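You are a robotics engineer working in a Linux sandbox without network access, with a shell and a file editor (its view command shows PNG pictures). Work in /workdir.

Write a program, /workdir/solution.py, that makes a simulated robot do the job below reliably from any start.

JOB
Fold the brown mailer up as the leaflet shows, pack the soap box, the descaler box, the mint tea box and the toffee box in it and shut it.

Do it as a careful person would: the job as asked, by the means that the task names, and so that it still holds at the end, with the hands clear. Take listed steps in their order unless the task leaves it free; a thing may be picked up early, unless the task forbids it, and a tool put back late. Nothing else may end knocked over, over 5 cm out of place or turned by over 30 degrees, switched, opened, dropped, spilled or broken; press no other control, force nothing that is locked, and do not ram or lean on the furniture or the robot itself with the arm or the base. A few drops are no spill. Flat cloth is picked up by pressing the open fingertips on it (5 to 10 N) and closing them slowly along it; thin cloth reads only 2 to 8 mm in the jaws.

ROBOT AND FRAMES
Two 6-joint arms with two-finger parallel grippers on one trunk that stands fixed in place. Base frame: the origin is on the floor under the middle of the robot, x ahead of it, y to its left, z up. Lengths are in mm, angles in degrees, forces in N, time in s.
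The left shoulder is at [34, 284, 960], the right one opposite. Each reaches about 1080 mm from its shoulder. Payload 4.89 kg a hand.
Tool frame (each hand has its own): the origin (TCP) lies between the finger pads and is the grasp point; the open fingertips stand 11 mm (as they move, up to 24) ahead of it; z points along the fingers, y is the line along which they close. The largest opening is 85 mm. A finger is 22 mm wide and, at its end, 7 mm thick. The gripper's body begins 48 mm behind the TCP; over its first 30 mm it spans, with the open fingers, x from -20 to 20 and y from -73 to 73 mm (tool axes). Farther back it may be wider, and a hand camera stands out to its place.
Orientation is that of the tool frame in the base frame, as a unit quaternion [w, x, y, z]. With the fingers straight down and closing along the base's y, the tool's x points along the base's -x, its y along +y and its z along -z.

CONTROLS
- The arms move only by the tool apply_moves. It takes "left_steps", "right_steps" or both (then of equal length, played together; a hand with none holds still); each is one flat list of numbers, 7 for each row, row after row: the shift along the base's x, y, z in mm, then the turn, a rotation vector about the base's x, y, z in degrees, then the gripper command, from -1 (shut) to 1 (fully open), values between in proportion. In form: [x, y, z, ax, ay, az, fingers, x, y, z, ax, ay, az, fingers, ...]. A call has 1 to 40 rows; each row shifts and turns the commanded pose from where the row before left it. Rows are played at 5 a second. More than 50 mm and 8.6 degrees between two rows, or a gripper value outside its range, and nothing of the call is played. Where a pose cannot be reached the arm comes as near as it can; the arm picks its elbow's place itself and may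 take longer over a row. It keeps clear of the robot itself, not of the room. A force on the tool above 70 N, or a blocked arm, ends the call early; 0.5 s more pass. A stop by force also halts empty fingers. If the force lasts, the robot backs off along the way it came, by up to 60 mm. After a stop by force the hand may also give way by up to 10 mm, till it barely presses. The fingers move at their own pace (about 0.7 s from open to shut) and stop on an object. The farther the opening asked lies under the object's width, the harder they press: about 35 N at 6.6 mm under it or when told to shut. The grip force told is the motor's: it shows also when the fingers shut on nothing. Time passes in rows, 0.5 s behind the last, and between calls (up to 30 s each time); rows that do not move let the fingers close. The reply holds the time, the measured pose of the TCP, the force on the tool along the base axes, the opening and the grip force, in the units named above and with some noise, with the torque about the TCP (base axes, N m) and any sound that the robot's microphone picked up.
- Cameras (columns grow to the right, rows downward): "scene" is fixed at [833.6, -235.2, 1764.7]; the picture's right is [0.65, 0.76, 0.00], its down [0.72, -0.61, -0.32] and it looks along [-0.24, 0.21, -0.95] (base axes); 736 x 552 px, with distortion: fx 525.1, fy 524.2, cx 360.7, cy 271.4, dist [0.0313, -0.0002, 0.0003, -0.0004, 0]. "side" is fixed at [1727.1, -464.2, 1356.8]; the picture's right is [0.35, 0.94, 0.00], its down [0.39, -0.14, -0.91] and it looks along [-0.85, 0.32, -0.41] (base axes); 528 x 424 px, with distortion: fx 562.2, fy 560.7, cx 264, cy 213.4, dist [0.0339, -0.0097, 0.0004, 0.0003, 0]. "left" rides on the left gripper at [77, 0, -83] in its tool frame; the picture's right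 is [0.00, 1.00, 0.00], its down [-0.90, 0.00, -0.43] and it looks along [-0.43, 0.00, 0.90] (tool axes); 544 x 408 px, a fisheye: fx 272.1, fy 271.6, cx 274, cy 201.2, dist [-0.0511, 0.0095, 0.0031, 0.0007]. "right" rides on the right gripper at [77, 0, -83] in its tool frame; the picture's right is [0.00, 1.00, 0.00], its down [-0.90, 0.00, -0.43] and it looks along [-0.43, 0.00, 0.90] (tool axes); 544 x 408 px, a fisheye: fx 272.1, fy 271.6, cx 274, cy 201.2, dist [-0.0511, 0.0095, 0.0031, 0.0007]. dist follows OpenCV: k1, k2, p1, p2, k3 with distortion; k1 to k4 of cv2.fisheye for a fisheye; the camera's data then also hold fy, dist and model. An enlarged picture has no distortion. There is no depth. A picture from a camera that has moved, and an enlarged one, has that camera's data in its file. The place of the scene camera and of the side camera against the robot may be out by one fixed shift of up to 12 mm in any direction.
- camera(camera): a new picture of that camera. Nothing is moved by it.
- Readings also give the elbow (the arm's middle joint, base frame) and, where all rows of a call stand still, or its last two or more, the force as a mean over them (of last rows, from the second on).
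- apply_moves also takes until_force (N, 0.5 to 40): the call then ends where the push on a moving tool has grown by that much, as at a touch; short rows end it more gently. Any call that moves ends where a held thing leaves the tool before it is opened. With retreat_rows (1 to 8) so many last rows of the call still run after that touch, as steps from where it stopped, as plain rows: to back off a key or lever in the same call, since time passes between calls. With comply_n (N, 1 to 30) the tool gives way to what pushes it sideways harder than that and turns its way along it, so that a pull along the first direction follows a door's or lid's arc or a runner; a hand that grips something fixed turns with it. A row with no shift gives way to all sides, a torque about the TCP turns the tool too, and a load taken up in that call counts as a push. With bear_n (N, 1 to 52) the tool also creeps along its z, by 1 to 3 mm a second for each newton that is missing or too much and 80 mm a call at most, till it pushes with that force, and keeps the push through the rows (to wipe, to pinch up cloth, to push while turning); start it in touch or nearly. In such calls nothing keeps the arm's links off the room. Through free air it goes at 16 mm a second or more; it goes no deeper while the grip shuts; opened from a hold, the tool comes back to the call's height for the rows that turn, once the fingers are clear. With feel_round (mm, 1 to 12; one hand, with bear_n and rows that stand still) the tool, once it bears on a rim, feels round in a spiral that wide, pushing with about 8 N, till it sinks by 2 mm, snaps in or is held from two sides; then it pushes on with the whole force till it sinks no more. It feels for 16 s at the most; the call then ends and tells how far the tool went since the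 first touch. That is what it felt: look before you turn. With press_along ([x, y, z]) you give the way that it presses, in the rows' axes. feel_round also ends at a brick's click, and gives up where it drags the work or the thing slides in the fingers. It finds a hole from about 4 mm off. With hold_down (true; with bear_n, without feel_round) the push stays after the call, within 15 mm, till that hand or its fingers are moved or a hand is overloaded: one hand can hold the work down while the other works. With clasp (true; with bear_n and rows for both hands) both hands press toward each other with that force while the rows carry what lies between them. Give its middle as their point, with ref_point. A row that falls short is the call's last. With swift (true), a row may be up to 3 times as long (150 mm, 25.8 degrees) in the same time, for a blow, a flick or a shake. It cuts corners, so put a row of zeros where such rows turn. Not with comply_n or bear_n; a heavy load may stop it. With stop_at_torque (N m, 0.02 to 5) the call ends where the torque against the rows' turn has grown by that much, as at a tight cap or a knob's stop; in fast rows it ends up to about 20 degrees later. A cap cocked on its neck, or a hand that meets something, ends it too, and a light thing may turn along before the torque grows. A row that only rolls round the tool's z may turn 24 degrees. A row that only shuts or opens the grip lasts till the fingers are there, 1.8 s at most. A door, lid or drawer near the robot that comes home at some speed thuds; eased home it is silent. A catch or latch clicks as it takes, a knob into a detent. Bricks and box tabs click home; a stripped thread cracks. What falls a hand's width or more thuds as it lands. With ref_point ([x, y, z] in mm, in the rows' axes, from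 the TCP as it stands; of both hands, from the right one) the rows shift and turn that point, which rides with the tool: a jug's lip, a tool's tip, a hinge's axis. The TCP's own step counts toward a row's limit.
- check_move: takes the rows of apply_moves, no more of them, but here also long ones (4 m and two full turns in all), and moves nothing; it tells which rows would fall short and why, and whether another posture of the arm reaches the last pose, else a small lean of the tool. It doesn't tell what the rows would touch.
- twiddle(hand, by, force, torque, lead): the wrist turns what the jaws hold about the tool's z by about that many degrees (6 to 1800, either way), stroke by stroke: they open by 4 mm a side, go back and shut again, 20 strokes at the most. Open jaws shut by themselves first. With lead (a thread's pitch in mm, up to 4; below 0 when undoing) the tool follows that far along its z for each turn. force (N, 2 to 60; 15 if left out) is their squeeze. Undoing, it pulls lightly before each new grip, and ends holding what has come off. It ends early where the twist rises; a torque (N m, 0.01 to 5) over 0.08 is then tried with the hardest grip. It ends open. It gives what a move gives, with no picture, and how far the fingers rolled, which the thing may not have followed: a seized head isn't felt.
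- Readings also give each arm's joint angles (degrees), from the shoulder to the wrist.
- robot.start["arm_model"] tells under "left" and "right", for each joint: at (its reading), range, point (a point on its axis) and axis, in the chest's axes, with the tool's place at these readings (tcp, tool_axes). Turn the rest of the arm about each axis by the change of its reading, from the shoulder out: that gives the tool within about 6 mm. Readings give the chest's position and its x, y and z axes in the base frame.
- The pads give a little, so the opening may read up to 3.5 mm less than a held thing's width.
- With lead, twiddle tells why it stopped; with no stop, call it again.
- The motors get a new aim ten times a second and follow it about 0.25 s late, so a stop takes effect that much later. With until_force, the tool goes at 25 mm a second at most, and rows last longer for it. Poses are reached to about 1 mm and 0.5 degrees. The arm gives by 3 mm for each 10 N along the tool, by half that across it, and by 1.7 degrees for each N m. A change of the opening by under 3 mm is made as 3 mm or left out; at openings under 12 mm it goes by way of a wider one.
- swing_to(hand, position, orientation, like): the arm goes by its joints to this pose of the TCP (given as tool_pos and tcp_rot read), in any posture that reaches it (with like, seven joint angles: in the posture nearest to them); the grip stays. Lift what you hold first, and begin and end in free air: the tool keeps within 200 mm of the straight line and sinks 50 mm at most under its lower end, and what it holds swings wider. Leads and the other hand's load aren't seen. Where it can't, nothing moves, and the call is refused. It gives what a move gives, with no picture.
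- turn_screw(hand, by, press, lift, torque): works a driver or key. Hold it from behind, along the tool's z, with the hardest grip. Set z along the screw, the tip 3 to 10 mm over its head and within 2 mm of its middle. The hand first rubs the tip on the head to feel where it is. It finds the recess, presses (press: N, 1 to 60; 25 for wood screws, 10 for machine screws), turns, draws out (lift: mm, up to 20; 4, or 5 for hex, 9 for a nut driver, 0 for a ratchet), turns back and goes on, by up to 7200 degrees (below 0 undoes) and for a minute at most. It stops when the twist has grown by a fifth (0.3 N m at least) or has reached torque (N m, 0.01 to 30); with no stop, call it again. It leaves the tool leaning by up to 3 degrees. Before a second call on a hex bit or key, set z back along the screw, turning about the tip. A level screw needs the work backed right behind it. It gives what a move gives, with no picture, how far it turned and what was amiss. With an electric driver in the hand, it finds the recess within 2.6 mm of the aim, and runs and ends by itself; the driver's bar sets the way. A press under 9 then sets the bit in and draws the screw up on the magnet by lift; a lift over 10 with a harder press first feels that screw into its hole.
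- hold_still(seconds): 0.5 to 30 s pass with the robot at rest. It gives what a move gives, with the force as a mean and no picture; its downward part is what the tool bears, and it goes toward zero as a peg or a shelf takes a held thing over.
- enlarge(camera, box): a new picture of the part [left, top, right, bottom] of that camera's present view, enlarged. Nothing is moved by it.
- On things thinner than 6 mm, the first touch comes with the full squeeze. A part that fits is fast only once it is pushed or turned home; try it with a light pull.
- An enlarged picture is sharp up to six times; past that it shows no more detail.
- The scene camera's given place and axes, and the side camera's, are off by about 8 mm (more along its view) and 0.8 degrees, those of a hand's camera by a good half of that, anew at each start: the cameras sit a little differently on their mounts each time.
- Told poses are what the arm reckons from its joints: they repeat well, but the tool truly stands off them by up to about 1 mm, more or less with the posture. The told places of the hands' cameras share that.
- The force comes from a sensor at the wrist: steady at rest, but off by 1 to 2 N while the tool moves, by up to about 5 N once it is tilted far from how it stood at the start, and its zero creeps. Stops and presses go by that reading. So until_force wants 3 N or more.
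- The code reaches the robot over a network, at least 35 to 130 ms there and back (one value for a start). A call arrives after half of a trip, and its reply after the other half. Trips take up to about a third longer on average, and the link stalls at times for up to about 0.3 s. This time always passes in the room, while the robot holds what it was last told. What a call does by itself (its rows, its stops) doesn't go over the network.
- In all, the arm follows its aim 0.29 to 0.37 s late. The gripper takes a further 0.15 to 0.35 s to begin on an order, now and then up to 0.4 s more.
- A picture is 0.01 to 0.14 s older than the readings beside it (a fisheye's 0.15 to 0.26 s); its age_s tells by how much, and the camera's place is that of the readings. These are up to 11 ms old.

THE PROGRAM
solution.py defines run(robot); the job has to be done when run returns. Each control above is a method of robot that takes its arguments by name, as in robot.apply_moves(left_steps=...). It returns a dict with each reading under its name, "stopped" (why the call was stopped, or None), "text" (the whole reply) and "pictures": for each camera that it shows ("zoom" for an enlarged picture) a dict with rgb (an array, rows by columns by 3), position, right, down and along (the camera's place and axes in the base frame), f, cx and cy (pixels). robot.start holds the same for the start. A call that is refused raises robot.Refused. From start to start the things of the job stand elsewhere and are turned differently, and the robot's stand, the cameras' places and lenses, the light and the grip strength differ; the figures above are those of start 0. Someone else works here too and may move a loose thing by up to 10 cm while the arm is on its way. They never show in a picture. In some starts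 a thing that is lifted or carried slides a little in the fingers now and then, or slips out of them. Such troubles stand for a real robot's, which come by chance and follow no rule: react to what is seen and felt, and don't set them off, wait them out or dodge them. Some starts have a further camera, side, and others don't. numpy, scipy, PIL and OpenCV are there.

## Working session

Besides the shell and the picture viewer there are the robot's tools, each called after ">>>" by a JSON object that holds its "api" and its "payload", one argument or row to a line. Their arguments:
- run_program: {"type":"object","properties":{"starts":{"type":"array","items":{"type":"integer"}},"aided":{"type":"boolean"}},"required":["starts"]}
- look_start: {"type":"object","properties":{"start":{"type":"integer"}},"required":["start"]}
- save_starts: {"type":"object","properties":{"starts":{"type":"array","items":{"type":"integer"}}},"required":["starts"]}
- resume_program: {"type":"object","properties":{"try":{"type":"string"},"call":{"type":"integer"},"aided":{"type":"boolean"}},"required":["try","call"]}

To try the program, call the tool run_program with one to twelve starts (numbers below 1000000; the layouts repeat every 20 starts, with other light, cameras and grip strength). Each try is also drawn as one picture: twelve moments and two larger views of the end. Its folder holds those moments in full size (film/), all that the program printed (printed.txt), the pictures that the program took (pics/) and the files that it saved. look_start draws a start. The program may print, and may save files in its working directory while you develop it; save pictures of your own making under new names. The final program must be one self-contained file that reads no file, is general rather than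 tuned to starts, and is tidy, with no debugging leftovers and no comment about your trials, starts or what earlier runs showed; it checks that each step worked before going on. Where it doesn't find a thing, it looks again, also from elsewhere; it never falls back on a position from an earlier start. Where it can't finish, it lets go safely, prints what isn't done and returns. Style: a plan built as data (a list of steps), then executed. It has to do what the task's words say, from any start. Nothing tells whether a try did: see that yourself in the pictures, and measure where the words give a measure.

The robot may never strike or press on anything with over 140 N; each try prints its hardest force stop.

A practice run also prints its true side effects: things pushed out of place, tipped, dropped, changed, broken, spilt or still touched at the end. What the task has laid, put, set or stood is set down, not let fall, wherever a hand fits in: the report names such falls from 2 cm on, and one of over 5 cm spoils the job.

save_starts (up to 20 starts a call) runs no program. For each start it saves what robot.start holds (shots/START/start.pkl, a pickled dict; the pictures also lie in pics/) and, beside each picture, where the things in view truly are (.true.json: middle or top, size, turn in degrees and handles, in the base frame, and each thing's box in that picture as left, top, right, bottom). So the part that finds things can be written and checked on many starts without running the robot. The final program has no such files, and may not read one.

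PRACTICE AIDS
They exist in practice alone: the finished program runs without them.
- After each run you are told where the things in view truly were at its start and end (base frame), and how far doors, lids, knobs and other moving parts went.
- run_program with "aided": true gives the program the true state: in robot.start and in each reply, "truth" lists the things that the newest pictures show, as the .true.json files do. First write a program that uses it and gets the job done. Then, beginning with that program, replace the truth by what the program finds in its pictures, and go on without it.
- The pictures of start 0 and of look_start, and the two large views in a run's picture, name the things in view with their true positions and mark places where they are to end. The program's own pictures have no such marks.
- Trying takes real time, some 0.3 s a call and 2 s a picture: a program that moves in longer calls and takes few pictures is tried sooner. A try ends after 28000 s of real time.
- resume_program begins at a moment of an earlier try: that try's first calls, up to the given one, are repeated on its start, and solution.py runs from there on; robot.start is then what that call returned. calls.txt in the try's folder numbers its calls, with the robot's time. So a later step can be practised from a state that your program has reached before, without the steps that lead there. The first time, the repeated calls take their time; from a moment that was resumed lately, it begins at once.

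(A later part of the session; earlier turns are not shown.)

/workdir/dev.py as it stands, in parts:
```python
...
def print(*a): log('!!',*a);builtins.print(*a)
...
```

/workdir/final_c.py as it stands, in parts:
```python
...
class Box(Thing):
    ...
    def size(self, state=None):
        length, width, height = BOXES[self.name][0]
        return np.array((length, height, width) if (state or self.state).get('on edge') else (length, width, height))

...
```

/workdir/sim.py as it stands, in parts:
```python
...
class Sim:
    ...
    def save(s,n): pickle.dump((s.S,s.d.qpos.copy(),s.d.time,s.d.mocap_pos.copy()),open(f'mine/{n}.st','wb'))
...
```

```bash
cd /workdir && cat arms.py plan.py
```

```text
class Arms:
    """Moves the hands through waypoints given in a frame of the caller's choice."""

    def __init__(self, robot):
        self.robot, self.reading, self.clicks = robot, robot.start, 0
        self.bodies = {hand: Body(robot.start, hand) for hand in HANDS}
        self.frame, self.obstacles, self.aim = Frame(), np.zeros((1, 4)), {}
        for hand in HANDS:
            self.aim[hand] = to(az=180, jaws=min(self.opening(hand), 85))
            self.aim[hand] = self.measured(hand)

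    def measured(self, hand):
        w, x, y, z = self.reading[hand + '_tcp_rot']
        axes, aim = Rotation.from_quat([x, y, z, w]).as_matrix(), self.aim[hand]
        return pose_of(self.reading[hand + '_tool_pos'] + axes[:, 2] * finger_reach(aim[6]), axes, aim)

    def pose(self, hand):
        return self.frame.pose_into(self.aim[hand])

    def tip(self, hand):
        return self.frame.into(self.measured(hand)[:3])

    def force(self, hand):
        return np.array(self.reading[hand + '_force']) @ self.frame.axes

    def opening(self, hand):
        return self.reading[hand + '_gripper_width']

    def shape(self):
        return np.vstack([part for hand in HANDS for part in self.bodies[hand].shape(self.measured(hand))[:2]])

    def room(self, poses, others=None):
        """By how many mm these poses are in reach and well clear of the obstacles and of the robot itself."""
        shapes, margins = {}, []
        for hand, pose in {**(others or self.aim), **poses}.items():
            arm, fingers, reach = self.bodies[hand].shape(pose)
            shapes[hand], ends = np.vstack([arm, fingers]), np.vstack([arm[-14:], fingers])
            if hand in poses:
                margins += [reach - 6, gap_between(shapes[hand], self.obstacles) - 20,
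                            (ends[:, 0] - ends[:, 3]).min() - TRUNK_FRONT, gap_between(fingers, arm[:-14]) - 45,
                            np.linalg.norm(arm[-5, :2] - self.bodies[hand].foot[:2]) - SHOULDER_ROOM]
        return min(*margins, gap_between(*shapes.values()) - 20)

    def route(self, ways, pace=45, starts=None):
        """The hands' poses, row by row, that lead through their waypoints side by side."""
        paths = {hand: [(starts or self.aim)[hand]] for hand in ways}
        for i in range(max(map(len, ways.values()))):
            ends, count = {}, 1
            for hand, way in ways.items():
                a, wish = paths[hand][-1], way[i] if i < len(way) else to()
                b = ends[hand] = self.frame.pose_out(np.where(np.isnan(wish), self.frame.pose_into(a), wish))
                swing = np.hypot(b[3] - a[3], np.linalg.norm(b[4:6] - a[4:6]))
                count = max(count, np.linalg.norm(tcp_of(b) - tcp_of(a)) / pace, swing / 7)
            for hand, path in paths.items():
                path += list(np.linspace(path[-1], ends[hand], int(np.ceil(count)) + 1)[1:])
        return {hand: path[1:] for hand, path in paths.items()}

    def free(self, hand, *way):
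        """Whether the hand has room from the first of these poses through the rest, with the other hand at home."""
        def fits(poses):
            return all(self.room({hand: pose}, HOME) >= 0 for pose in poses)
        ends = [self.frame.pose_out(pose) for pose in way]
        return fits(ends) and fits(self.route({hand: way}, starts={hand: ends[0]})[hand])

    def call(self, control, **arguments):
        self.reading = getattr(self.robot, control)(**arguments)
        self.clicks += sum(line.count('click') for line in re.findall('heard:.*', self.reading['text']))
        return self.reading

    def move(self, ways, pace=45, rest=0, **options):
        """Plays the hands' waypoints and `rest` more rows. Returns False if the robot stopped at a touch."""
        paths = self.route(ways, pace)
        least = min(self.room({hand: self.aim[hand] for hand in ways}) - 2, -15)
        if any(self.room(dict(zip(paths, row))) < least for row in zip(*paths.values())):
            raise Failed('there is no room for the arms')
        return self.play({hand: path + path[-1:] * rest for hand, path in paths.items()}, **options)

    def play(self, paths, **options):
        done, total = 0, min(map(len, paths.values()))
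        while done < total:
            parts = {hand: [self.aim[hand]] + path[done:done + 40] for hand, path in paths.items()}
            steps = {hand + '_steps': [number for a, b in zip(part, part[1:]) for number in row_between(a, b)]
                     for hand, part in parts.items()}
            stopped = self.call('apply_moves', **steps, **options)['stopped']
            row = re.search(r'row (\d+)', stopped or '')
            played = min(int(row[1]) if row else 40, total - done)
            for hand, part in parts.items():
                self.aim[hand] = part[played]
                if stopped or 'bear_n' in options or np.linalg.norm(self.force(hand)) < 2:
                    self.aim[hand] = self.measured(hand)
            if 'out of reach' in self.reading['text']:
                self.aim.update({hand: self.measured(hand) for hand in parts})
                raise Failed('a hand could not reach its place')
            if stopped and 'left the tool' in stopped:
                self.move({hand: [self.frame.pose_into(part[played])] for hand, part in parts.items()})
            elif stopped and 'until_force' in options and 'limit' not in stopped:
                return False
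            elif stopped:
                raise Failed('the arm was stopped: %s' % stopped)
            done += played
        return True

    def go(self, hand, *way, **options):
        return self.move({hand: way}, **options)

    def travel(self, poses, height=130):
        """Takes the hands to their poses, crossing at this height or more, by the first way that has room."""
        def way(hand, detour):
            now, pose = self.pose(hand), poses[hand]
            start, end = raised(now, max(height - now[2], 0)), raised(pose, max(height - pose[2], 0))
            top, hub = max(start[2], end[2]), self.frame.into(HUB)
            return [start, *([], [to(z=top), raised(end, top - end[2])], [to(*hub, end[3], (0, 0))])[detour], end, pose]

        def room(ways):
            paths = self.route(ways)
            return min(0, *[self.room(dict(zip(paths, row))) for row in zip(*paths.values())])
        self.move(max(({hand: way(hand, detour) for hand in poses} for detour in (1, 0, 2)), key=room))

    def shift(self, hand, x=0, y=0, z=0, **options):
        return self.go(hand, to(*self.pose(hand)[:3] + (x, y, z)), **options)

    def jaws(self, hand, opening):
        """Opens or shuts the fingers with the hand at rest."""
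        pose = self.pose(hand)
        self.go(hand, backed(pose, finger_reach(pose[6]) - finger_reach(opening), opening))

    def feel(self, hand, depth, force=3, pace=3):
        """Lowers the hand until it touches something and gives the fingertips' height there."""
        if self.shift(hand, z=-depth, pace=pace, until_force=force):
            raise Failed('the %s hand felt nothing under it' % hand)
        return self.tip(hand)[2]

    def bear(self, hand, force):
        self.go(hand, to(), rest=5, bear_n=force, press_along=[0, 0, -1], hold_down=True)


# ---------------------------------------------------------------- the plan

PLAN = [
    ('find the mailer and the table', find_table),
    ("feel the table's height", touch_table),
    ('calibrate the cameras', calibrate),
    ('find the leaflet and the boxes', survey),
    *[('put the %s ready' % name, park, name) for name in BOXES],
    ('fold the front wall up', fold_front_wall),
    ('fold the back wall up', fold_back_wall),
    ('fold the left ears in', fold_ears, -1),
    ('fold the right ears in', fold_ears, 1),
    ('fold the right outer wall up', fold_outer_wall, 1, 0),
    ('fold the left outer wall up', fold_outer_wall, -1, 25),
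    ('roll the left inner wall over and lock it', roll_inner_wall, -1),
    ('roll the right inner wall over and lock it', roll_inner_wall, 1),
    *[('pack the %s' % name, pack, name) for name in BOXES],
    ("bend the lid's right wing", bend_wing, 1),
    ("bend the lid's left wing", bend_wing, -1),
    ('bend the tuck flap', bend_tuck_flap),
    ('shut the lid', shut_lid),
    ('draw the hands back', Job.go_home),
]
ATTEMPTS = 4


def let_go(job):
    """Puts back what is carried, frees both hands and draws them back."""
    def take_back(hand):
        if laden(job, hand) and np.linalg.norm(arms.pose(hand)[:2] - job.source[:2]) > 10:
            arms.travel({hand: raised(job.source, LOW)}, 100 if job.locked else 0)

    def set_free(hand):
        if laden(job, hand):
            arms.shift(hand, z=-arms.pose(hand)[2], pace=5, until_force=5)
        if arms.opening(hand) > 1:
            arms.jaws(hand, min(arms.opening(hand) + 16, 85))
        if arms.aim[hand][2] < HOME[hand][2] - 50:
            arms.go(hand, backed(arms.pose(hand), 50), pace=15)

    def draw_back(hand):
        try:
            job.go_home(hand)
        except Failed:
            arms.go(hand, to(*arms.frame.into(HUB)))
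            job.go_home(hand)

    arms = job.work_at()
    for hand, action in product(sorted(HANDS, key=lambda hand: hand == job.holder), (take_back, set_free, draw_back)):
        try:
            action(hand)
        except (Failed, arms.robot.Refused) as trouble:
            print('The %s hand could not be drawn back: %s' % (hand, trouble))
    if job.errand:
        thing, pose = job.errand
        thing.misses.append(pose)
    job.holder = job.carrier = job.errand = None


def attempt(job, title, action, *arguments):
    try:
        for thing in (job.mailer, *job.boxes.values()):
            if thing.lost:
                job.seek(thing)
        action(job, *arguments)
        return True
    except (Failed, job.arms.robot.Refused) as trouble:
        print('Trying to %s: %s' % (title, trouble))
        let_go(job)
        return False


def run(robot):
    job = Job(robot)
    for number, step in enumerate(PLAN):
        if not any(attempt(job, *step) for _ in range(ATTEMPTS)):
            print('Not done: ' + '; '.join(title for title, *_ in PLAN[number:]))
            return
    print('The mailer is folded, packed and shut.')
```

```bash
cd /workdir && cat see.py; cat dev.py; cat mk.sh; ls shots | tr '\n' ' '; ls *.py | tr '\n' ' '
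```

```text
# ---------------------------------------------------------------- seeing

CAMERAS = ('scene',) + HANDS
LOOSE = {'x': 20, 'y': 20, 'yaw': 8}
REACHES = 24, 24, 16, 16, 10, 10, 7, 7, 5, 5    # how far off edges are sought in each round of a fit, in pixels
SQUARE_TO = np.array([[0, -1], [1, 0]])


def lookup(image, pixels):
    pixels = np.float32(np.clip(pixels, -9, 9999))
    return cv2.remap(image, pixels[..., 0], pixels[..., 1], cv2.INTER_LINEAR)


def paint(image, pixels, value):
    cv2.fillPoly(image, [np.int32(np.clip(pixels, -3000, 3000) * 8)], value, shift=3)


def footprint(solids):
    mask = np.zeros(GRID.shape[:2], np.uint8)
    for solid in solids:
        paint(mask, cv2.convexHull(np.float32((solid[:, :2] - GRID[0, 0])[:, ::-1] / CELL)), 1)
    return mask > 0


def distance_from(mask):
    """Each cell's distance in mm from the nearest marked cell."""
    return cv2.distanceTransform(np.uint8(mask == 0), cv2.DIST_L2, 5) * CELL


class View:
    """One picture, with its tones taken against the table's and with the arms and the floor masked."""

    def __init__(self, camera, picture, mounts, arms, table, focus):
        self.camera, self.picture, self.mounts = camera, picture, mounts
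        self.place = np.array(picture['position'], float)
        self.axes = np.array([picture[axis] for axis in ('right', 'down', 'along')], float)
        red, green, blue = np.log(cv2.GaussianBlur(np.float32(picture['rgb']), (0, 0), 0.7) + 4).transpose(2, 0, 1)
        self.tones = np.dstack([red - green, green - blue, (red + green + blue) / 3])
        self.bare_of_arms = np.ones_like(red)
        for ball, pixel in zip(arms, self.pixels(arms[:, :3])):
            size = (ball[3] + 6) / np.linalg.norm(ball[:3] - self.place)
            if size < 0.7 and (ball[:3] - self.place) @ self.axes[2] > 20:
                cv2.circle(self.bare_of_arms, tuple(map(int, pixel)), int(1.2 * picture['f'] * np.arcsin(size)), 0, -1)
        self.clear = self.bare_of_arms.copy()
        if table.measured:
            floor = np.array(rectangle(-300, 1700, table.right - 1000, table.right + 3))
            paint(self.clear, self.pixels(table.points(np.vstack(np.linspace(floor, np.roll(floor, -1, 0), 80, axis=1)))), 0)
        grey = self.table_tone(table, focus)
        self.tones -= grey
        self.headroom = max(np.log(250) - grey[2], 0.2)

    def pixels(self, points, mounts=None):
        """Where points show. `mounts` holds, by camera and axis, how far each camera sits off its told place."""
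        picture, mount = self.picture, [(mounts or self.mounts)[self.camera, i] for i in range(6)]
        x, y, z = np.moveaxis(((points - self.place) @ self.axes.T - mount[:3]) @ turn(mount[3:]), -1, 0)
        k = picture['dist'] if picture.get('model') else np.zeros(5)
        if picture.get('model') == 'fisheye':
            aside = np.hypot(x, y) + 1e-9
            angle = np.arctan2(aside, z)
            gain = angle * np.polyval([*k[::-1], 1], np.minimum(angle, 1.3) ** 2) / aside
            u, v = x * gain, y * gain
        else:
            x, y = x / np.maximum(z, 1), y / np.maximum(z, 1)
            r2 = np.minimum(x * x + y * y, 2)
            gain = 1 + k[0] * r2 + k[1] * r2 ** 2 + k[4] * r2 ** 3 + 2 * (k[2] * y + k[3] * x)
            u, v = x * gain + k[3] * r2, y * gain + k[2] * r2
        return np.stack([picture['f'] * u + picture['cx'], picture.get('fy', picture['f']) * v + picture['cy']], -1)

    def table_tone(self, table, focus):
        """The tone of the table near the focus: of all that is greyish there, that which is least brown."""
        plan = GRID[::3, ::3][table.inside(GRID[::3, ::3]) > 10]
        pixels = self.pixels(table.points(plan[np.argsort(np.linalg.norm(plan - focus, axis=1))]))[None]
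        tones = lookup(self.tones, pixels)[lookup(self.clear, pixels) == 1]
        greys = tones[(np.abs(tones - (0, 0.02, 4.9)) < (0.2, 0.2, 1)).all(1)]
        if len(greys) < 10:
            return np.median(self.tones, (0, 1))
        warmth = greys[:, :2].sum(1)
        return np.median(greys[warmth < np.percentile(warmth, 20) + 0.18][:400], 0)

    def likeness(self, colour):
        """From 1 where the picture has this colour to -1 where it has another; 0 where it is masked."""
        red, green, light = self.tones.transpose(2, 0, 1)
        if colour == WHITE:
            like = np.minimum(10 * (light + 2 * np.minimum(red + green, 0.08)) - 2, 0.4 - 2 * self.likeness(BROWN))
        elif colour == YELLOW:      # under glare only its hue tells it from the card
            ratio = (red + 1j * green) / complex(*colour)
            like = 6 * (ratio.real - 1.9 * np.abs(ratio.imag) + 0.22 * np.minimum(light, 0.25) - 0.275)
        else:
            ratio = (red + 1j * green) / complex(*colour)
            if colour == PINK:      # it washes out in a bright picture
                ratio += 1.5 * np.maximum(light / self.headroom - 0.4, 0)
            like = 2 * (np.minimum(ratio.real, 1) - np.maximum(np.abs(ratio.imag) - 0.15, 0)) - 1
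        return np.float32(np.clip(like, -1, 1) * self.clear)

    def shows(self, colour, points):
        return lookup(self.likeness(colour), self.pixels(points)[None]).mean() > 0

    def rim(self, solids):
        """Points round the solids' silhouette, as blends of their corners, and the way out there in the picture."""
        corners = np.vstack(solids)
        pick, first = np.eye(len(corners)), 0
        covered, blends, normals = np.zeros_like(self.clear), [], []
        for solid in solids:
            rays = (solid - self.place) @ self.axes.T
            rays /= np.linalg.norm(rays, axis=1)[:, None]
            ahead = unit(rays.mean(0))
            right = unit(np.cross([0, 1, 0], ahead))
            flat = rays @ np.c_[right, np.cross(ahead, right)] / np.maximum(rays @ ahead, 0.05)[:, None]
            hull = cv2.convexHull(np.float32(flat * 1000), returnPoints=False).ravel() + first
            first += len(solid)
            ends = np.roll(hull, -1)
            counts = np.int32(np.linalg.norm(corners[ends] - corners[hull], axis=1) / 4) + 1
            share = np.concatenate([np.arange(count) / count for count in counts])
            along = np.repeat(pick[ends] - pick[hull], counts, 0)
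            blend = np.repeat(pick[hull], counts, 0) + share[:, None] * along
            pixels = self.pixels(blend @ corners)
            paint(covered, pixels, 1)
            normal = (self.pixels((blend + along / 100) @ corners) - pixels) @ SQUARE_TO
            blends.append(blend[share > 0])
            normals.append((normal / (np.hypot(*normal.T)[:, None] + 1e-12))[share > 0])
        blend, normal = np.vstack(blends), np.vstack(normals)
        beside = self.pixels(blend @ corners)[:, None] + np.array([-5, 2.5, 5])[:, None] * normal[:, None]
        free = ((lookup(covered, beside) > 0.5) == (True, False, False)).all(1) & (lookup(self.clear, beside) == 1).all(1)
        spacing = 4 * self.picture['f'] / np.linalg.norm(corners - self.place, axis=1).mean()
        distinct = np.unique(np.round(beside[free, 1] / spacing), axis=0, return_index=True)[1]
        return blend[free][distinct], normal[free][distinct]


def edge_offsets(likeness, pixels, normals, reach):
    """How far along each normal the colour ends, in pixels; NaN where there is no clean edge within reach."""
    steps = np.arange(-reach - 4, reach + 5)
    profile = lookup(likeness, pixels[:, None] + steps[:, None] * normals[:, None])
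    runs = np.lib.stride_tricks.sliding_window_view(profile, 8, axis=1)
    clean = (runs[..., 3] > 0) & (runs[..., 4] <= 0) & (runs[..., :3].mean(2) > 0.2) & (runs[..., 5:].mean(2) < -0.3)
    offsets = np.where(clean, steps[3:-4] + runs[..., 3] / np.maximum(runs[..., 3] - runs[..., 4], 1e-6), np.inf)
    nearest = offsets[np.arange(len(pixels)), np.abs(offsets).argmin(1)]
    return np.where(np.isfinite(nearest), nearest, np.nan)


def fit(thing, guess, views, table, spreads, reaches=REACHES):
    """Draws the thing's silhouette onto the edges in the views by changing the values named in `spreads`, each
    within about its spread. Gives the values, the number of rim points on an edge and the number in view."""
    values, keys, spread = dict(guess), list(spreads), np.array(list(spreads.values()), float)
    start, likenesses = np.array([values[key] for key in keys]), [view.likeness(thing.colour) for view in views]
    for reach in reaches:
        trials = [values] + [{**values, key: values[key] + 0.05} for key in keys]
        solids = [thing.solids(trial, table) for trial in trials]
        corners = [np.vstack(each) for each in solids]
        now = np.array([values[key] for key in keys])
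        stiffness, pull, matched, total = np.diag(spread ** -2), (start - now) / spread ** 2, 0, 0
        for view, likeness in zip(views, likenesses):
            blend, normals = view.rim(solids[0])
            if not len(blend):
                continue
            pixels = np.array([view.pixels(blend @ each, trial) for each, trial in zip(corners, trials)])
            offsets = edge_offsets(likeness, pixels[0], normals, reach)
            seen = np.isfinite(offsets)
            slack = 1 + view.picture['f'] / np.linalg.norm(blend[seen] @ corners[0] - view.place, axis=1)
            slopes = ((pixels[1:] - pixels[0]) * normals).sum(2)[:, seen] / 0.05
            weights = 1 / ((reach - 5) ** 2 / 2 + slack ** 2 + 4 * offsets[seen] ** 2)
            stiffness += slopes * weights @ slopes.T
            pull += slopes * weights @ offsets[seen]
            matched, total = matched + np.sum(np.abs(offsets[seen]) < 1.4 * slack), total + len(blend)
        values.update(zip(keys, now + np.linalg.solve(stiffness, pull)))
    return {key: values[key] for key in keys}, matched, total


def search(thing, state, view, table):
    """The place on the table at which the thing's silhouette covers its colour best."""
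    plan = lookup(view.likeness(thing.colour), view.pixels(table.points(GRID)))
    allowed = table.inside(GRID) > (thing.inset if table.measured else -200)

    def best_cover(near, yaw):
        solids = thing.solids({**state, 'x': near[0], 'y': near[1], 'yaw': yaw}, table)
        shadows = [view.place[:2] + ray[:, :2] * (table.level - view.place[2]) / np.minimum(ray[:, 2:], -20) - near
                   for ray in (solid - view.place for solid in solids)]
        half = min(int(np.abs(np.vstack(shadows)).max() / CELL) + 8, 140)
        inside = np.zeros((2 * half + 1,) * 2, np.float32)
        for shadow in shadows:
            paint(inside, cv2.convexHull(np.float32(shadow[:, ::-1] / CELL + half)), 1)
        around = cv2.dilate(inside, np.ones((11, 11))) - inside
        pattern = inside / (inside.sum() + 1) - around / (around.sum() + 1)
        scores = cv2.filter2D(plan, -1, pattern, borderType=cv2.BORDER_CONSTANT)[allowed]
        return scores.max(), *GRID[allowed][scores.argmax()], yaw

    place = thing.place if thing.state else GRID[allowed].mean(0)
    yaws = [yaw for yaw in thing.yaws if not thing.state or abs(wrap(yaw - place[2])) <= 90]
    for _ in range(2):      # a tall thing's silhouette depends on where it stands
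        _, *place = max(best_cover(np.array(place[:2]), yaw) for yaw in yaws)
    return dict(zip(LOOSE, place))


def plainness(view, frame, panel, folds):
    """The share of a panel's cut edges that the picture shows sharply where these crease angles would put them."""
    _, crease, out, flat = PANELS[panel]
    count = len(flat) // 2
    corners = frame.out(panel_corners(panel, folds)).reshape(2, count, 3).mean(0)
    depths, sharp = (flat[:count, :2] - crease) @ out, []
    for i in range(count):
        length = np.linalg.norm(corners[i] - corners[i - 1])
        if max(depths[i - 1], depths[i]) > 1 and length > 18:
            pixels = view.pixels(np.linspace(corners[i - 1], corners[i], int(length / 2)))
            across = pixels[:, None] + np.arange(-4, 5)[:, None] * (unit(pixels[-1] - pixels[0]) @ SQUARE_TO)
            light = lookup(view.tones, across)[lookup(view.bare_of_arms, across).min(1) == 1][..., 2]
            sharp += list(np.abs(light[:, 3:] - light[:, :-3]).max(1) > 0.15)
    return np.mean(sharp) if len(sharp) > 15 else np.nan


class Eyes:
    def __init__(self, arms, table):
        self.arms, self.table, self.views = arms, table, {}
        self.mounts = {(camera, axis): 0 for camera in CAMERAS for axis in range(6)}
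        self.overview = None

    def look(self, cameras, thing=None):
        """New views; with a thing, that of the scene camera is enlarged round it."""
        robot, focus = self.arms.robot, thing.place[:2] if thing else (650, 0)
        self.arms.call('hold_still', seconds=0.5)
        for camera in cameras:
            picture = None
            if camera == 'scene' and thing:
                pixels = self.overview.pixels(np.vstack(thing.solids(thing.state, self.table)))
                size = np.array(self.overview.clear.shape[::-1])
                box = [*np.clip(pixels.min(0) - 50, 0, size - 60), *np.clip(pixels.max(0) + 50, 60, size)]
                picture = robot.enlarge(camera=camera, box=[int(edge) for edge in box])['pictures']['zoom']
            self.views[camera] = View(camera, picture or robot.camera(camera=camera)['pictures'][camera],
                                      self.mounts, self.arms.shape(), self.table, focus)
            if camera == 'scene' and not thing:
                self.overview = self.views[camera]
        return [self.views[camera] for camera in cameras]

    def find(self, thing, views, spreads=LOOSE, share=0.6, trust=0):
        """Finds the thing near its last place, else anywhere in the views. Tells whether that share of its rim fits.
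        A share that is less by `trust` will do where it fits at the very place that was expected."""
        best, tries = (0, {}), [(None, {}, REACHES), (None, {}, REACHES[4:])] if thing.state else []
        for view, posture, reaches in tries + [(view, posture, REACHES) for posture in thing.postures for view in views]:
            if best[0] >= max(share, 0.8 if view else 0.9):
                break
            guess = {**thing.state, 'z': 0, **posture}
            guess.update(search(thing, guess, view, self.table) if view else {})
            values, matched, total = fit(thing, {**self.mounts, **guess}, views, self.table, spreads, reaches)
            credit = -0.1 if view else trust * all(abs(values[key] - guess[key]) < 4 for key in LOOSE)
            best = max(best, (matched / max(total, 33) + credit, {**posture, **values}), key=lambda each: each[0])
        thing.lost = best[0] < share
        for key, value in ({} if thing.lost else best[1]).items():
            (self.mounts if key in self.mounts else thing.state)[key] = value
        return not thing.lost

    def bare_table(self):
        """1 for the cells in which the last overview shows the table's own grey, -1 for others, 0 for hidden ones."""
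        pixels = self.overview.pixels(self.table.points(GRID))
        grey = (np.abs(lookup(self.overview.tones, pixels)) < (0.05, 0.05, 0.36)).all(2)
        return np.where(grey, 1, -1) * (lookup(self.overview.bare_of_arms, pixels) == 1)

    def measure_table(self, mailer):
        """Finds the table's right and near edges in the last overview."""
        table, xs, ys = self.table, GRID[:, 0, 0], GRID[0, :, 1]
        top = np.where(footprint(mailer.solids(mailer.state, table)), 1, self.bare_table())

        def beginning(votes, places):
            climb = np.cumsum(np.where(votes > 0, 1, -1))
            end = np.argmax(climb - np.minimum.accumulate(climb))
            return places[np.argmin(climb[:end + 1])] + CELL / 2
        table.right = beginning(top[(xs > table.near) & (xs < table.far)].sum(0), ys)
        table.near = beginning(top[:, (ys > table.right) & (ys < table.right + TABLE_SIZE[1] / 2)].sum(1), xs)
        table.far, table.left, table.measured = table.near + TABLE_SIZE[0], table.right + TABLE_SIZE[1], True


import builtins, traceback, json
STOP=99;STATE=None;BEGIN=0;EXTRA=None
def log(*a):
    with open('log.txt','a') as f: builtins.print(*a,file=f)
def print(*a): log('!!',*a);builtins.print(*a)
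class Count:
    def __init__(s,r):
        s._r=r;s.n=0;s.T={};s.start=dict(r.start);s.Refused=r.Refused;s.see(r.start)
        s.start.setdefault('arm_model',{'left':{'point':[[60,420,0]]},'right':{'point':[[60,-420,0]]}});s.start.setdefault('chest position',[0,0,960])
    def see(s,r):
        for t in r.get('truth') or []: s.T[t['name'].replace('brown mailer ','').replace('brown ','')]={**t,'n':s.n}
        for l in r['text'].split('\n'):
            if re.search('sound|heard|click|thud|microph',l): log('   #%d <%s>'%(s.n,l[:100]))
        if r.get('stopped') and not re.search('grown|grew|touch|changed by as much',r['stopped']): log('   #%d STOP'%s.n,r['stopped'][:110])
    def __getattr__(s,k):
        def f(**kw):
            s.n+=1;r=getattr(s._r,k)(**kw);s.see(r)
            if 'short' in r['text'] and k!='check_move': log('  SHORT',s.n,[l for l in r['text'].split('\n') if 'short' in l][0][:200])
            return r
        return f
fm=lambda v,p='%.0f':'('+' '.join(p%x for x in v)+')'
ab=lambda k:''.join(w[0] for w in k.split()) if ' ' in k else k
def overlay(name,thing,state,views,table):
    ims=[]
    for v in views:
        I=np.ascontiguousarray(v.picture['rgb'][...,::-1]).copy();I[v.clear==0]=I[v.clear==0]//2+20;so=thing.solids(state,table);b,n=v.rim(so)
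        if len(b):
            p=v.pixels(b@np.vstack(so),state);o=edge_offsets(v.likeness(thing.colour),p,n,5)
            for q,e in zip(p,o): cv2.circle(I,tuple(np.int32(q*8).tolist()),8,(0,255,0) if abs(e)<1.5 else (0,255,255) if abs(e)<3 else (0,0,255),-1,shift=3)
        k=min(544/I.shape[1],408/I.shape[0]);I=cv2.resize(I,None,fx=k,fy=k,interpolation=cv2.INTER_AREA)[:408,:544];J=np.zeros((408,544,3),np.uint8);J[:I.shape[0],:I.shape[1]]=I;ims.append(J)
    cv2.imwrite(name,np.hstack(ims))
def run(robot,run0=run):
    global fit,attempt,check_folds,PLAN,plainness
    r=Count(robot);fit0,attempt0,feel0,init0,es0,cf0=fit,attempt,Arms.feel,Job.__init__,plainness,check_folds;J=[];ES={}
    def fit(thing,guess,views,table,spreads,*a):
        val,m,t=fit0(thing,guess,views,table,spreads,*a);q=r.T.get(thing.name);p=np.array([{**guess,**val}[k] for k in LOOSE]);o=''
        if q: e=p-np.r_[q['centre'][:2],q['yaw']];e[2]=wrap(e[2],180);o='err'+fm(e,'%.1f')+('?' if r.n-q['n']>4 else '')+(' tilt%d'%q['tilt'] if q['tilt']>1 else '')
        if 'z' in val: o+=' z=%.1f'%val['z']+('/%.1f'%(q['centre'][2]-748.75) if q else '')
        for k in val:
            if k in PANELS and k not in J[0].locked:
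                tr=r.T.get(k,{}).get('now')
                if tr is None or abs(tr-val[k])>5 or k=='lid' and val[k]>40: o+=' %s=%.0f'%(ab(k),val[k])+('' if tr is None else '/%.0f'%tr)
        log('   #%d'%r.n,thing.name[:6],''.join(v.camera[0] for v in views),'%d/%d'%(m,t),fm(p),o);overlay('o%03d_%s.jpg'%(r.n,thing.name[:4]),thing,{**guess,**val},views,table)
        return val,m,t
    def plainness(v,f,panel,folds): x=es0(v,f,panel,folds);ES.setdefault(panel,[]).append(x);return x
    def check_folds(*a):
        try: cf0(*a)
        finally:
            for k,c in ES.items(): log('   es',ab(k),'%.2f/%.2f'%(np.max(c[:9]),np.max(c[9:])),'true',*[r.T.get(q,{}).get('now') for q in a[1]])
            ES.clear()
    def feel(s,hand,*a,**k): z=feel0(s,hand,*a,**k);log('   #%d feel %s %.1f open %.1f'%(r.n,hand[0],z,s.opening(hand)));return z
    def init(j,rb):
        init0(j,rb);J.append(j)
        if STATE:
            S=STATE;r.n=S['n'];vars(j.table).update(S['table']);j.eyes.mounts.update(zip(j.eyes.mounts,S['mounts']));j.holder,j.inset,j.locked=S['holder'],S['inset'],set(S['locked']);j.folds=S.get('folds') or {k:(90 if k in j.locked else 0 if k in('lid','tuck flap') and abs(v)<9 else v) for k,v in S['things']['mailer'].items() if k in PANELS}
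            for th in(j.mailer,j.leaflet,*j.boxes.values()): th.state.update(S['things'][th.name])
            for h in HANDS: j.arms.aim[h]=np.array(S['aim'][h])
            c=j.table.frame(j.leaflet.place).out(LEAFLET);j.arms.obstacles=np.vstack([balls(*e,3,22) for e in np.linspace(c[:2],c[2:],17)]);j.eyes.look(['scene'])
    def attempt(j,title,*a):
        i=[p[0] for p in FULL].index(title) if title!='extra' else 99;log('%d %s  #%d t%.0f'%(i,title,r.n,j.arms.reading['clock']));ok=attempt0(j,title,*a)
        if ok: json.dump({'n':r.n,'table':vars(j.table),'mounts':list(j.eyes.mounts.values()),'holder':j.holder,'folds':j.folds,'inset':j.inset,'locked':list(j.locked),'aim':{h:list(j.arms.aim[h]) for h in HANDS},'things':{t.name:t.state for t in(j.mailer,j.leaflet,*j.boxes.values())}},open('state%d.json'%(i+1),'w'),default=float)
        return ok
    Arms.feel,Job.__init__=feel,init;FULL=PLAN;PLAN=PLAN[BEGIN:STOP]+([('extra',EXTRA)] if EXTRA else [])
    try: run0(r)
    except Exception: log(traceback.format_exc());raise
    log('END #%d t%.0f'%(r.n,J[0].arms.reading['clock']))
#!/bin/sh
# mk.sh [STOP [RUN BEGIN]] ; mk.sh final
cd /workdir && cat core.py body.py arms.py things.py see.py job.py push.py boxes.py fold.py shut.py plan.py > solution.py
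if [ "$1" != final ]; then cat dev.py >> solution.py; echo "STOP=${1:-99}" >> solution.py
if [ -n "$2" ]; then echo "BEGIN=$3;STATE=json.loads('''$(cat runs/$2/state$3.json)''')" >> solution.py; python -c "import json;print('call',json.load(open('runs/$2/state$3.json'))['n'])"; fi
[ -n "$4" ] && cat $4 >> solution.py; fi
python -m py_compile solution.py
cat core.py body.py arms.py things.py see.py job.py push.py boxes.py fold.py shut.py plan.py | grep -o '^def [a-z_]*\|^[A-Z_]* =' | sort | uniq -d
0 1 10 100 101 102 103 104 105 106 107 108 109 11 110 111 112 113 114 115 116 117 118 119 12 13 14 15 16 17 18 19 2 3 4 5 6 7 8 9 S.py arms.py b1.py b2.py b3.py body.py boxes.py c1.py c2.py cl.py core.py dev.py dry.py e1.py e2.py ed.py exp.py exp_fold.py f1.py f2.py fake.py final_a.py final_b.py final_c.py fold.py fold_042.py g1.py job.py k1.py kin.py lg.py lib.py looks.py mon.py off.py pk.py pk2.py plan.py push.py r1.py r2.py r3.py rp.py see.py shut.py shut_051.py sim.py solution.py t0.py t1.py t2.py t3.py things.py util.py v0.py v1.py v2.py v3.py v4.py v5.py x1.py x_c.py x_d.py x_e.py x_f.py x_o.py x_r.py x_t.py x_trace.py 
```

```bash
cd /workdir && python3 - <<'E'
from PIL import Image
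d='runs/068_start215/pics/'
ims=[Image.open(d+f).convert('RGB') for f in ('003_scene.png','014_scene.png')]
M=Image.new('RGB',(sum(i.size[0] for i in ims),ims[0].size[1]))
x=0
for i in ims: M.paste(i,(x,0)); x+=i.size[0]
M.save('m215.png'); print(M.size)
E
cat runs/068_start215/pics/003_scene.json | tr -d ' \n'
```

```text
(1472, 552)
{"position":[694.9,-321.3,1749.1],"right":[0.9414,0.3373,0.0],"down":[0.3198,-0.8926,-0.3178],"along":[-0.1072,0.2992,-0.9482],"f":649.0,"cx":360.7,"cy":271.4,"fy":648.0,"dist":[0.0313,-0.0002,0.0003,-0.0004,0],"model":"radial","age_s":0.081}
```

View /workdir/m215.png

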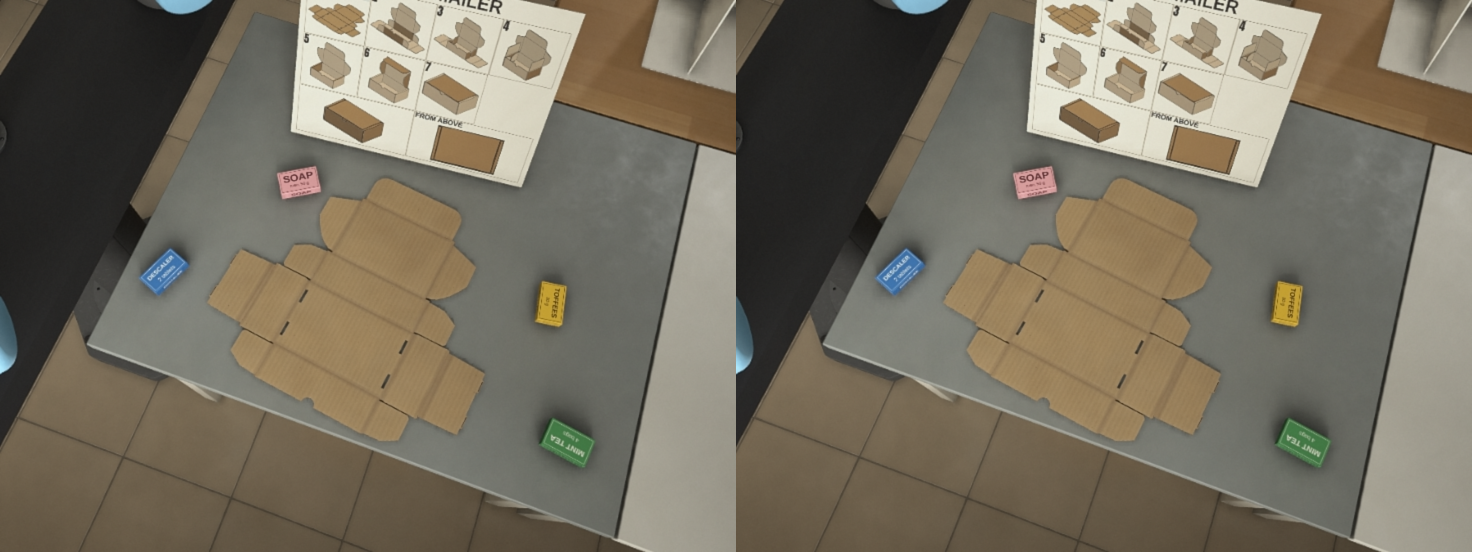

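```bash
cd /workdir && grep -n "class Table" -A22 things.py core.py | cut -d- -f3- ; grep -n "^HOME\|^HUB" -A2 *.py | grep -v "final_\|solution" | head; grep -n "def row_between" -A10 core.py; grep -n "def finger_reach" -A6 core.py; cat > solution.py <<'E'
def run(robot):
    s = robot.start
    print(s['text'][:1500])
E
```

```text
things.py:125:class Table:
    """The table's top. Until it is measured, it is taken as a strip at the usual height before the robot."""

    def __init__(self):
        self.level, self.measured = 740, False
        self.near, self.far, self.right, self.left = 350, 1000, -170, 120

    def frame(self, place=(0, 0, 0)):
        return Frame([place[0], place[1], self.level], place[2])

    def points(self, plan):
        return np.concatenate([plan, np.full((*np.shape(plan)[:-1], 1), self.level)], -1)

    def inside(self, plan):
        """How far these points lie within the edges."""
        return np.minimum(plan - (self.near, self.right), (self.far, self.left) - plan).min(-1)
S.py:112:HOME = {'left': to(360, 560, 1080, 180, (0, 0), 85), 'right': to(350, -520, 1080, 180, (0, 0), 85)}
S.py:113:HUB = 640, 40, 1070     # a point high over the table that both hands reach
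S.py-114-
S.py-115-
--
body.py:7:HOME = {'left': to(360, 560, 1080, 180, (0, 0), 85), 'right': to(350, -520, 1080, 180, (0, 0), 85)}
body.py:8:HUB = 640, 40, 1070     # a point high over the table that both hands reach
body.py-9-
body.py-10-
--
103:def row_between(a, b):
104-    swing = Rotation.from_matrix(tool_axes(b) @ tool_axes(a).T).as_rotvec(degrees=True)
105-    return np.round([*(tcp_of(b) - tcp_of(a)), *swing, b[6] / 42.5 - 1], 4).tolist()
69:def finger_reach(opening):
70-    """How far the fingertips stand ahead of the TCP."""
71-    return np.sqrt(57.5 ** 2 - (opening / 2 - 5.6) ** 2) - 33.1
72-
73-
74-def tool_axes(pose):
75-    return turn([-pose[5], pose[4], 0]) @ about_z(pose[3]) @ np.diag([1., -1., -1.])
```

>>> {"api": "resume_program", "payload": {
  "try": "068_start215",
  "call": 6
}}

```text
start 215: the program ran to its end; ended at 11 s after 0 calls; force stops 0; side effects: none; picture: runs/069_start215/film.png
truly, at the start (base frame, mm): brown mailer middle [594.0, -102.0, 741.0], turned -8.0 degrees; soap box middle [427.0, 130.0, 749.0], turned 32.0 degrees; brown mailer inside top [595.0, -98.0, 743.0], turned -8.0 degrees; descaler box middle [278.0, -98.0, 748.0], turned 69.0 degrees; mint tea box middle [969.0, -142.0, 749.0], turned 171.0 degrees; toffee box middle [893.0, 64.0, 748.0], turned -83.0 degrees; leaflet middle [577.0, 334.0, 873.0], turned 4.0 degrees; brown mailer front wall middle [582.0, -191.0, 741.0], turned to 0.0 degrees (shut 90.0, open 0.0); brown mailer right front ear middle [702.0, -207.0, 741.0], turned to -0.0 degrees (shut 90.0, open 0.0); brown mailer left front ear middle [462.0, -172.0, 741.0], turned to -0.0 degrees (shut 90.0, open 0.0); brown mailer tuck flap middle [632.0, 157.0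, 741.0], turned to -0.0 degrees (shut 90.0, open 0.0); brown mailer lid middle [620.0, 73.0, 741.0], turned to -0.0 degrees (shut 90.0, open 0.0); brown mailer left lid wing middle [511.0, 90.0, 741.0], turned to 0.0 degrees (shut 90.0, open 0.0); brown mailer right outer wall middle [722.0, -121.0, 741.0], turned to -0.0 degrees (shut 90.0, open 0.0); brown mailer left outer wall middle [467.0, -84.0, 741.0], turned to -0.0 degrees (shut 90.0, open 0.0); brown mailer right wall top middle [756.0, -126.0, 741.0], turned to 0.0 degrees (shut 90.0, open 0.0)
truly, at the end (base frame, mm): brown mailer middle [594.0, -102.0, 741.0], turned -8.0 degrees; soap box middle [427.0, 130.0, 749.0], turned 32.0 degrees; brown mailer inside top [595.0, -98.0, 743.0], turned -8.0 degrees; descaler box middle [278.0, -98.0, 748.0], turned 69.0 degrees; mint tea box middle [969.0, -142.0, 749.0], turned 171.0 degrees; toffee box middle [893.0, 64.0, 748.0], turned -83.0 degrees; brown mailer left front ear middle [462.0, -172.0, 741.0], turned to -0.0 degrees (shut 90.0, open 0.0); brown mailer left inner wall middle [400.0, -74.0, 741.0], turned to 0.0 degrees (shut 90.0, open 0.0); brown mailer left wall top middle [433.0, -79.0, 741.0], turned to 0.0 degrees (shut 90.0, open 0.0); brown mailer left outer wall middle [467.0, -84.0, 741.0], turned to -0.0 degrees (shut 90.0, open 0.0); brown mailer front wall middle [582.0, -191.0, 741.0], turned to 0.0 degrees (shut 90.0, open 0.0); brown mailer left back ear middle [487.0, 2.0, 741.0], turned to 0.0 degrees (shut 90.0, open 0.0); brown mailer back wall middle [607.0, -14.0, 741.0], turned to -0.0 degrees (shut 90.0, open 0.0); brown mailer right front ear middle [702.0, -207.0, 741.0], turned to -0.0 degrees (shut 90.0, open 0.0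); brown mailer left lid wing middle [511.0, 90.0, 741.0], turned to 0.0 degrees (shut 90.0, open 0.0); brown mailer right outer wall middle [722.0, -121.0, 741.0], turned to -0.0 degrees (shut 90.0, open 0.0)
truly, parts that move: brown mailer front wall turns from 90 (shut) to 0 (open) degrees: 0 at the start, 0 to 0 on the way, 0 at the end; brown mailer right front ear turns from 90 (shut) to 0 (open) degrees: -0 at the start, -0 to -0 on the way, -0 at the end; brown mailer left front ear turns from 90 (shut) to 0 (open) degrees: -0 at the start, -0 to -0 on the way, -0 at the end; brown mailer tuck flap turns from 90 (shut) to 0 (open) degrees: -0 at the start, -0 to -0 on the way, -0 at the end; brown mailer lid turns from 90 (shut) to 0 (open) degrees: -0 at the start, -0 to -0 on the way, -0 at the end; brown mailer left lid wing turns from 90 (shut) to 0 (open) degrees: 0 at the start, 0 to 0 on the way, 0 at the end; brown mailer right outer wall turns from 90 (shut) to 0 (open) degrees: -0 at the start, -0 to -0 on the way, -0 at the end; brown mailer left outer wall turns from 90 (shut) to 0 (open) degrees: -0 at the start, -0 to -0 on the way, -0 at the end
clock: 11.0
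left_tool_pos: [360.5, 559.9, 1090.8]
left_tcp_rot: [0.0, 0.0, 1.0, 0.0]
left_force: [0.3, -0.1, 0.2]
left_moment: [0.01, 0.03, 0.02]
left_gripper_width: 85.2
left_gripper_force: 0.0
left_joint angles: [-48.9, -26.4, 0.0, 117.5, 91.1, 89.9, -48.9]
left_elbow: [-59.0, 273.0, 1341.0]
right_tool_pos: [384.2, -212.3, 789.4]
right_tcp_rot: [-0.001, 0.0, 1.0, 0.003]
right_force: [-0.2, 0.3, 0.0]
right_moment: [-0.05, -0.03, 0.02]
right_gripper_width: 0.0
right_gripper_force: 17.2
right_joint angles: [12.0, 10.5, 0.0, 141.7, 152.1, 89.6, 12.1]
right_elbow: [134.0, -397.0, 1377.9]
right joints allow a turn about the tool's z of: [160.0, -180.0]
chest position: [0.0, 0.0, 960.0]
chest axes: [[1.0, 0.0, 0.0], [0.0, 1.0, 0.0], [0.0, 0.0, 1.0]]
```

```bash
cd /workdir && cp final_c.py solution.py
```

```text
(no output)
```

```bash
cd /workdir && cat > solution.py <<'E'
def run(robot):
    s = robot.start
    print(s['stopped'])
    print('\n'.join(l for l in s['text'].split('\n') if 'left' not in l and 'chest' not in l)[:1500])
E
```

```text
(no output)
```

>>> {"api": "resume_program", "payload": {
  "try": "068_start215",
  "call": 7
}}

```text
start 215: the program ran to its end; ended at 15 s after 0 calls; force stops 1, the hardest at 70 N; side effects: none; picture: runs/070_start215/film.png
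truly, at the start (base frame, mm): brown mailer middle [594.0, -102.0, 741.0], turned -8.0 degrees; soap box middle [427.0, 130.0, 749.0], turned 32.0 degrees; brown mailer inside top [595.0, -98.0, 743.0], turned -8.0 degrees; descaler box middle [278.0, -98.0, 748.0], turned 69.0 degrees; mint tea box middle [969.0, -142.0, 749.0], turned 171.0 degrees; toffee box middle [893.0, 64.0, 748.0], turned -83.0 degrees; leaflet middle [577.0, 334.0, 873.0], turned 4.0 degrees; brown mailer front wall middle [582.0, -191.0, 741.0], turned to 0.0 degrees (shut 90.0, open 0.0); brown mailer right front ear middle [702.0, -207.0, 741.0], turned to -0.0 degrees (shut 90.0, open 0.0); brown mailer left front ear middle [462.0, -172.0, 741.0], turned to -0.0 degrees (shut 90.0, open 0.0); brown mailer tuck flap middle [632.0, 157.0, 741.0], turned to -0.0 degrees (shut 90.0, open 0.0); brown mailer lid middle [620.0, 73.0, 741.0], turned to -0.0 degrees (shut 90.0, open 0.0); brown mailer left lid wing middle [511.0, 90.0, 741.0], turned to 0.0 degrees (shut 90.0, open 0.0); brown mailer right outer wall middle [722.0, -121.0, 741.0], turned to -0.0 degrees (shut 90.0, open 0.0); brown mailer left outer wall middle [467.0, -84.0, 741.0], turned to -0.0 degrees (shut 90.0, open 0.0); brown mailer right wall top middle [756.0, -126.0, 741.0], turned to 0.0 degrees (shut 90.0, open 0.0)
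truly, at the end (base frame, mm): brown mailer middle [594.0, -102.0, 741.0], turned -8.0 degrees; soap box middle [427.0, 130.0, 749.0], turned 32.0 degrees; brown mailer inside top [595.0, -98.0, 743.0], turned -8.0 degrees; descaler box middle [278.0, -98.0, 748.0], turned 69.0 degrees; mint tea box middle [969.0, -142.0, 749.0], turned 171.0 degrees; toffee box middle [893.0, 64.0, 748.0], turned -83.0 degrees; brown mailer left front ear middle [462.0, -172.0, 741.0], turned to -0.0 degrees (shut 90.0, open 0.0); brown mailer left inner wall middle [400.0, -74.0, 741.0], turned to 0.0 degrees (shut 90.0, open 0.0); brown mailer left wall top middle [433.0, -79.0, 741.0], turned to 0.0 degrees (shut 90.0, open 0.0); brown mailer left outer wall middle [467.0, -84.0, 741.0], turned to -0.0 degrees (shut 90.0, open 0.0); brown mailer front wall middle [582.0, -191.0, 741.0], turned to 0.0 degrees (shut 90.0, open 0.0); brown mailer left back ear middle [487.0, 2.0, 741.0], turned to 0.0 degrees (shut 90.0, open 0.0); brown mailer back wall middle [607.0, -14.0, 741.0], turned to -0.0 degrees (shut 90.0, open 0.0); brown mailer right front ear middle [702.0, -207.0, 741.0], turned to -0.0 degrees (shut 90.0, open 0.0); brown mailer left lid wing middle [511.0, 90.0, 741.0], turned to 0.0 degrees (shut 90.0, open 0.0); brown mailer right outer wall middle [722.0, -121.0, 741.0], turned to -0.0 degrees (shut 90.0, open 0.0)
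truly, parts that move: brown mailer front wall turns from 90 (shut) to 0 (open) degrees: 0 at the start, 0 to 0 on the way, 0 at the end; brown mailer right front ear turns from 90 (shut) to 0 (open) degrees: -0 at the start, -0 to -0 on the way, -0 at the end; brown mailer left front ear turns from 90 (shut) to 0 (open) degrees: -0 at the start, -0 to -0 on the way, -0 at the end; brown mailer tuck flap turns from 90 (shut) to 0 (open) degrees: -0 at the start, -0 to -0 on the way, -0 at the end; brown mailer lid turns from 90 (shut) to 0 (open) degrees: -0 at the start, -0 to -0 on the way, -0 at the end; brown mailer left lid wing turns from 90 (shut) to 0 (open) degrees: 0 at the start, 0 to 0 on the way, 0 at the end; brown mailer right outer wall turns from 90 (shut) to 0 (open) degrees: -0 at the start, -0 to -0 on the way, -0 at the end; brown mailer left outer wall turns from 90 (shut) to 0 (open) degrees: -0 at the start, -0 to -0 on the way, -0 at the end
stopped in row 16 (right hand): the force on the tool passed its limit at 70 N (the readings are from after the stop); the commanded pose is now the measured one
clock: 14.7
right_tool_pos: [384.8, -212.3, 763.8]
right_tcp_rot: [0.0, 0.001, 1.0, 0.003]
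right_force: [-0.3, 0.2, -0.2]
right_moment: [-0.05, -0.04, 0.02]
right_gripper_width: 0.0
right_gripper_force: 17.2
right_joint angles: [12.0, 15.6, 0.0, 142.4, 158.1, 89.6, 12.1]
right_elbow: [170.0, -389.0, 1368.9]
right joints allow a turn about the tool's z of: [160.0, -180.0]
stops so far: 1, the hardest at 70 N
stopped in row 16 (right hand): the force on the tool passed its limit at 70 N (the readings are from after the stop); the commanded pose is now the measured one
```

```bash
cd /workdir && cp final_c.py solution.py; grep -n "feel(" job.py push.py boxes.py fold.py shut.py plan.py; grep -n "until_force" job.py push.py boxes.py fold.py shut.py plan.py; grep -l "limit at" runs/*/printed.txt runs/*/log.txt 2>/dev/null
```

```text
job.py:102:    job.table.level += job.arms.feel('right', 50, pace=2)
boxes.py:112:    job.arms.feel(job.carrier, depth, 5, 2)
fold.py:16:    arms.feel('left', 22, 5, 5)
fold.py:215:    if not 61 < arms.feel(hand, 25) < 70:
shut.py:96:    arms.feel('left', 16, 4)
boxes.py:98:    if not arms.go(hand, pose, pace=5, until_force=8):
shut.py:70:        if not arms.shift('right', z=62.5 - arms.tip('right')[2], pace=4, until_force=24):
plan.py:37:            arms.shift(hand, z=-arms.pose(hand)[2], pace=5, until_force=5)
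runs/036_start55/printed.txt
runs/042_start79/printed.txt
runs/068_start215/printed.txt
runs/070_start215/printed.txt
runs/009_start14/log.txt
runs/012_start0/log.txt
runs/018_start0/log.txt
runs/020_start0/log.txt
runs/036_start55/log.txt
runs/042_start79/log.txt
```

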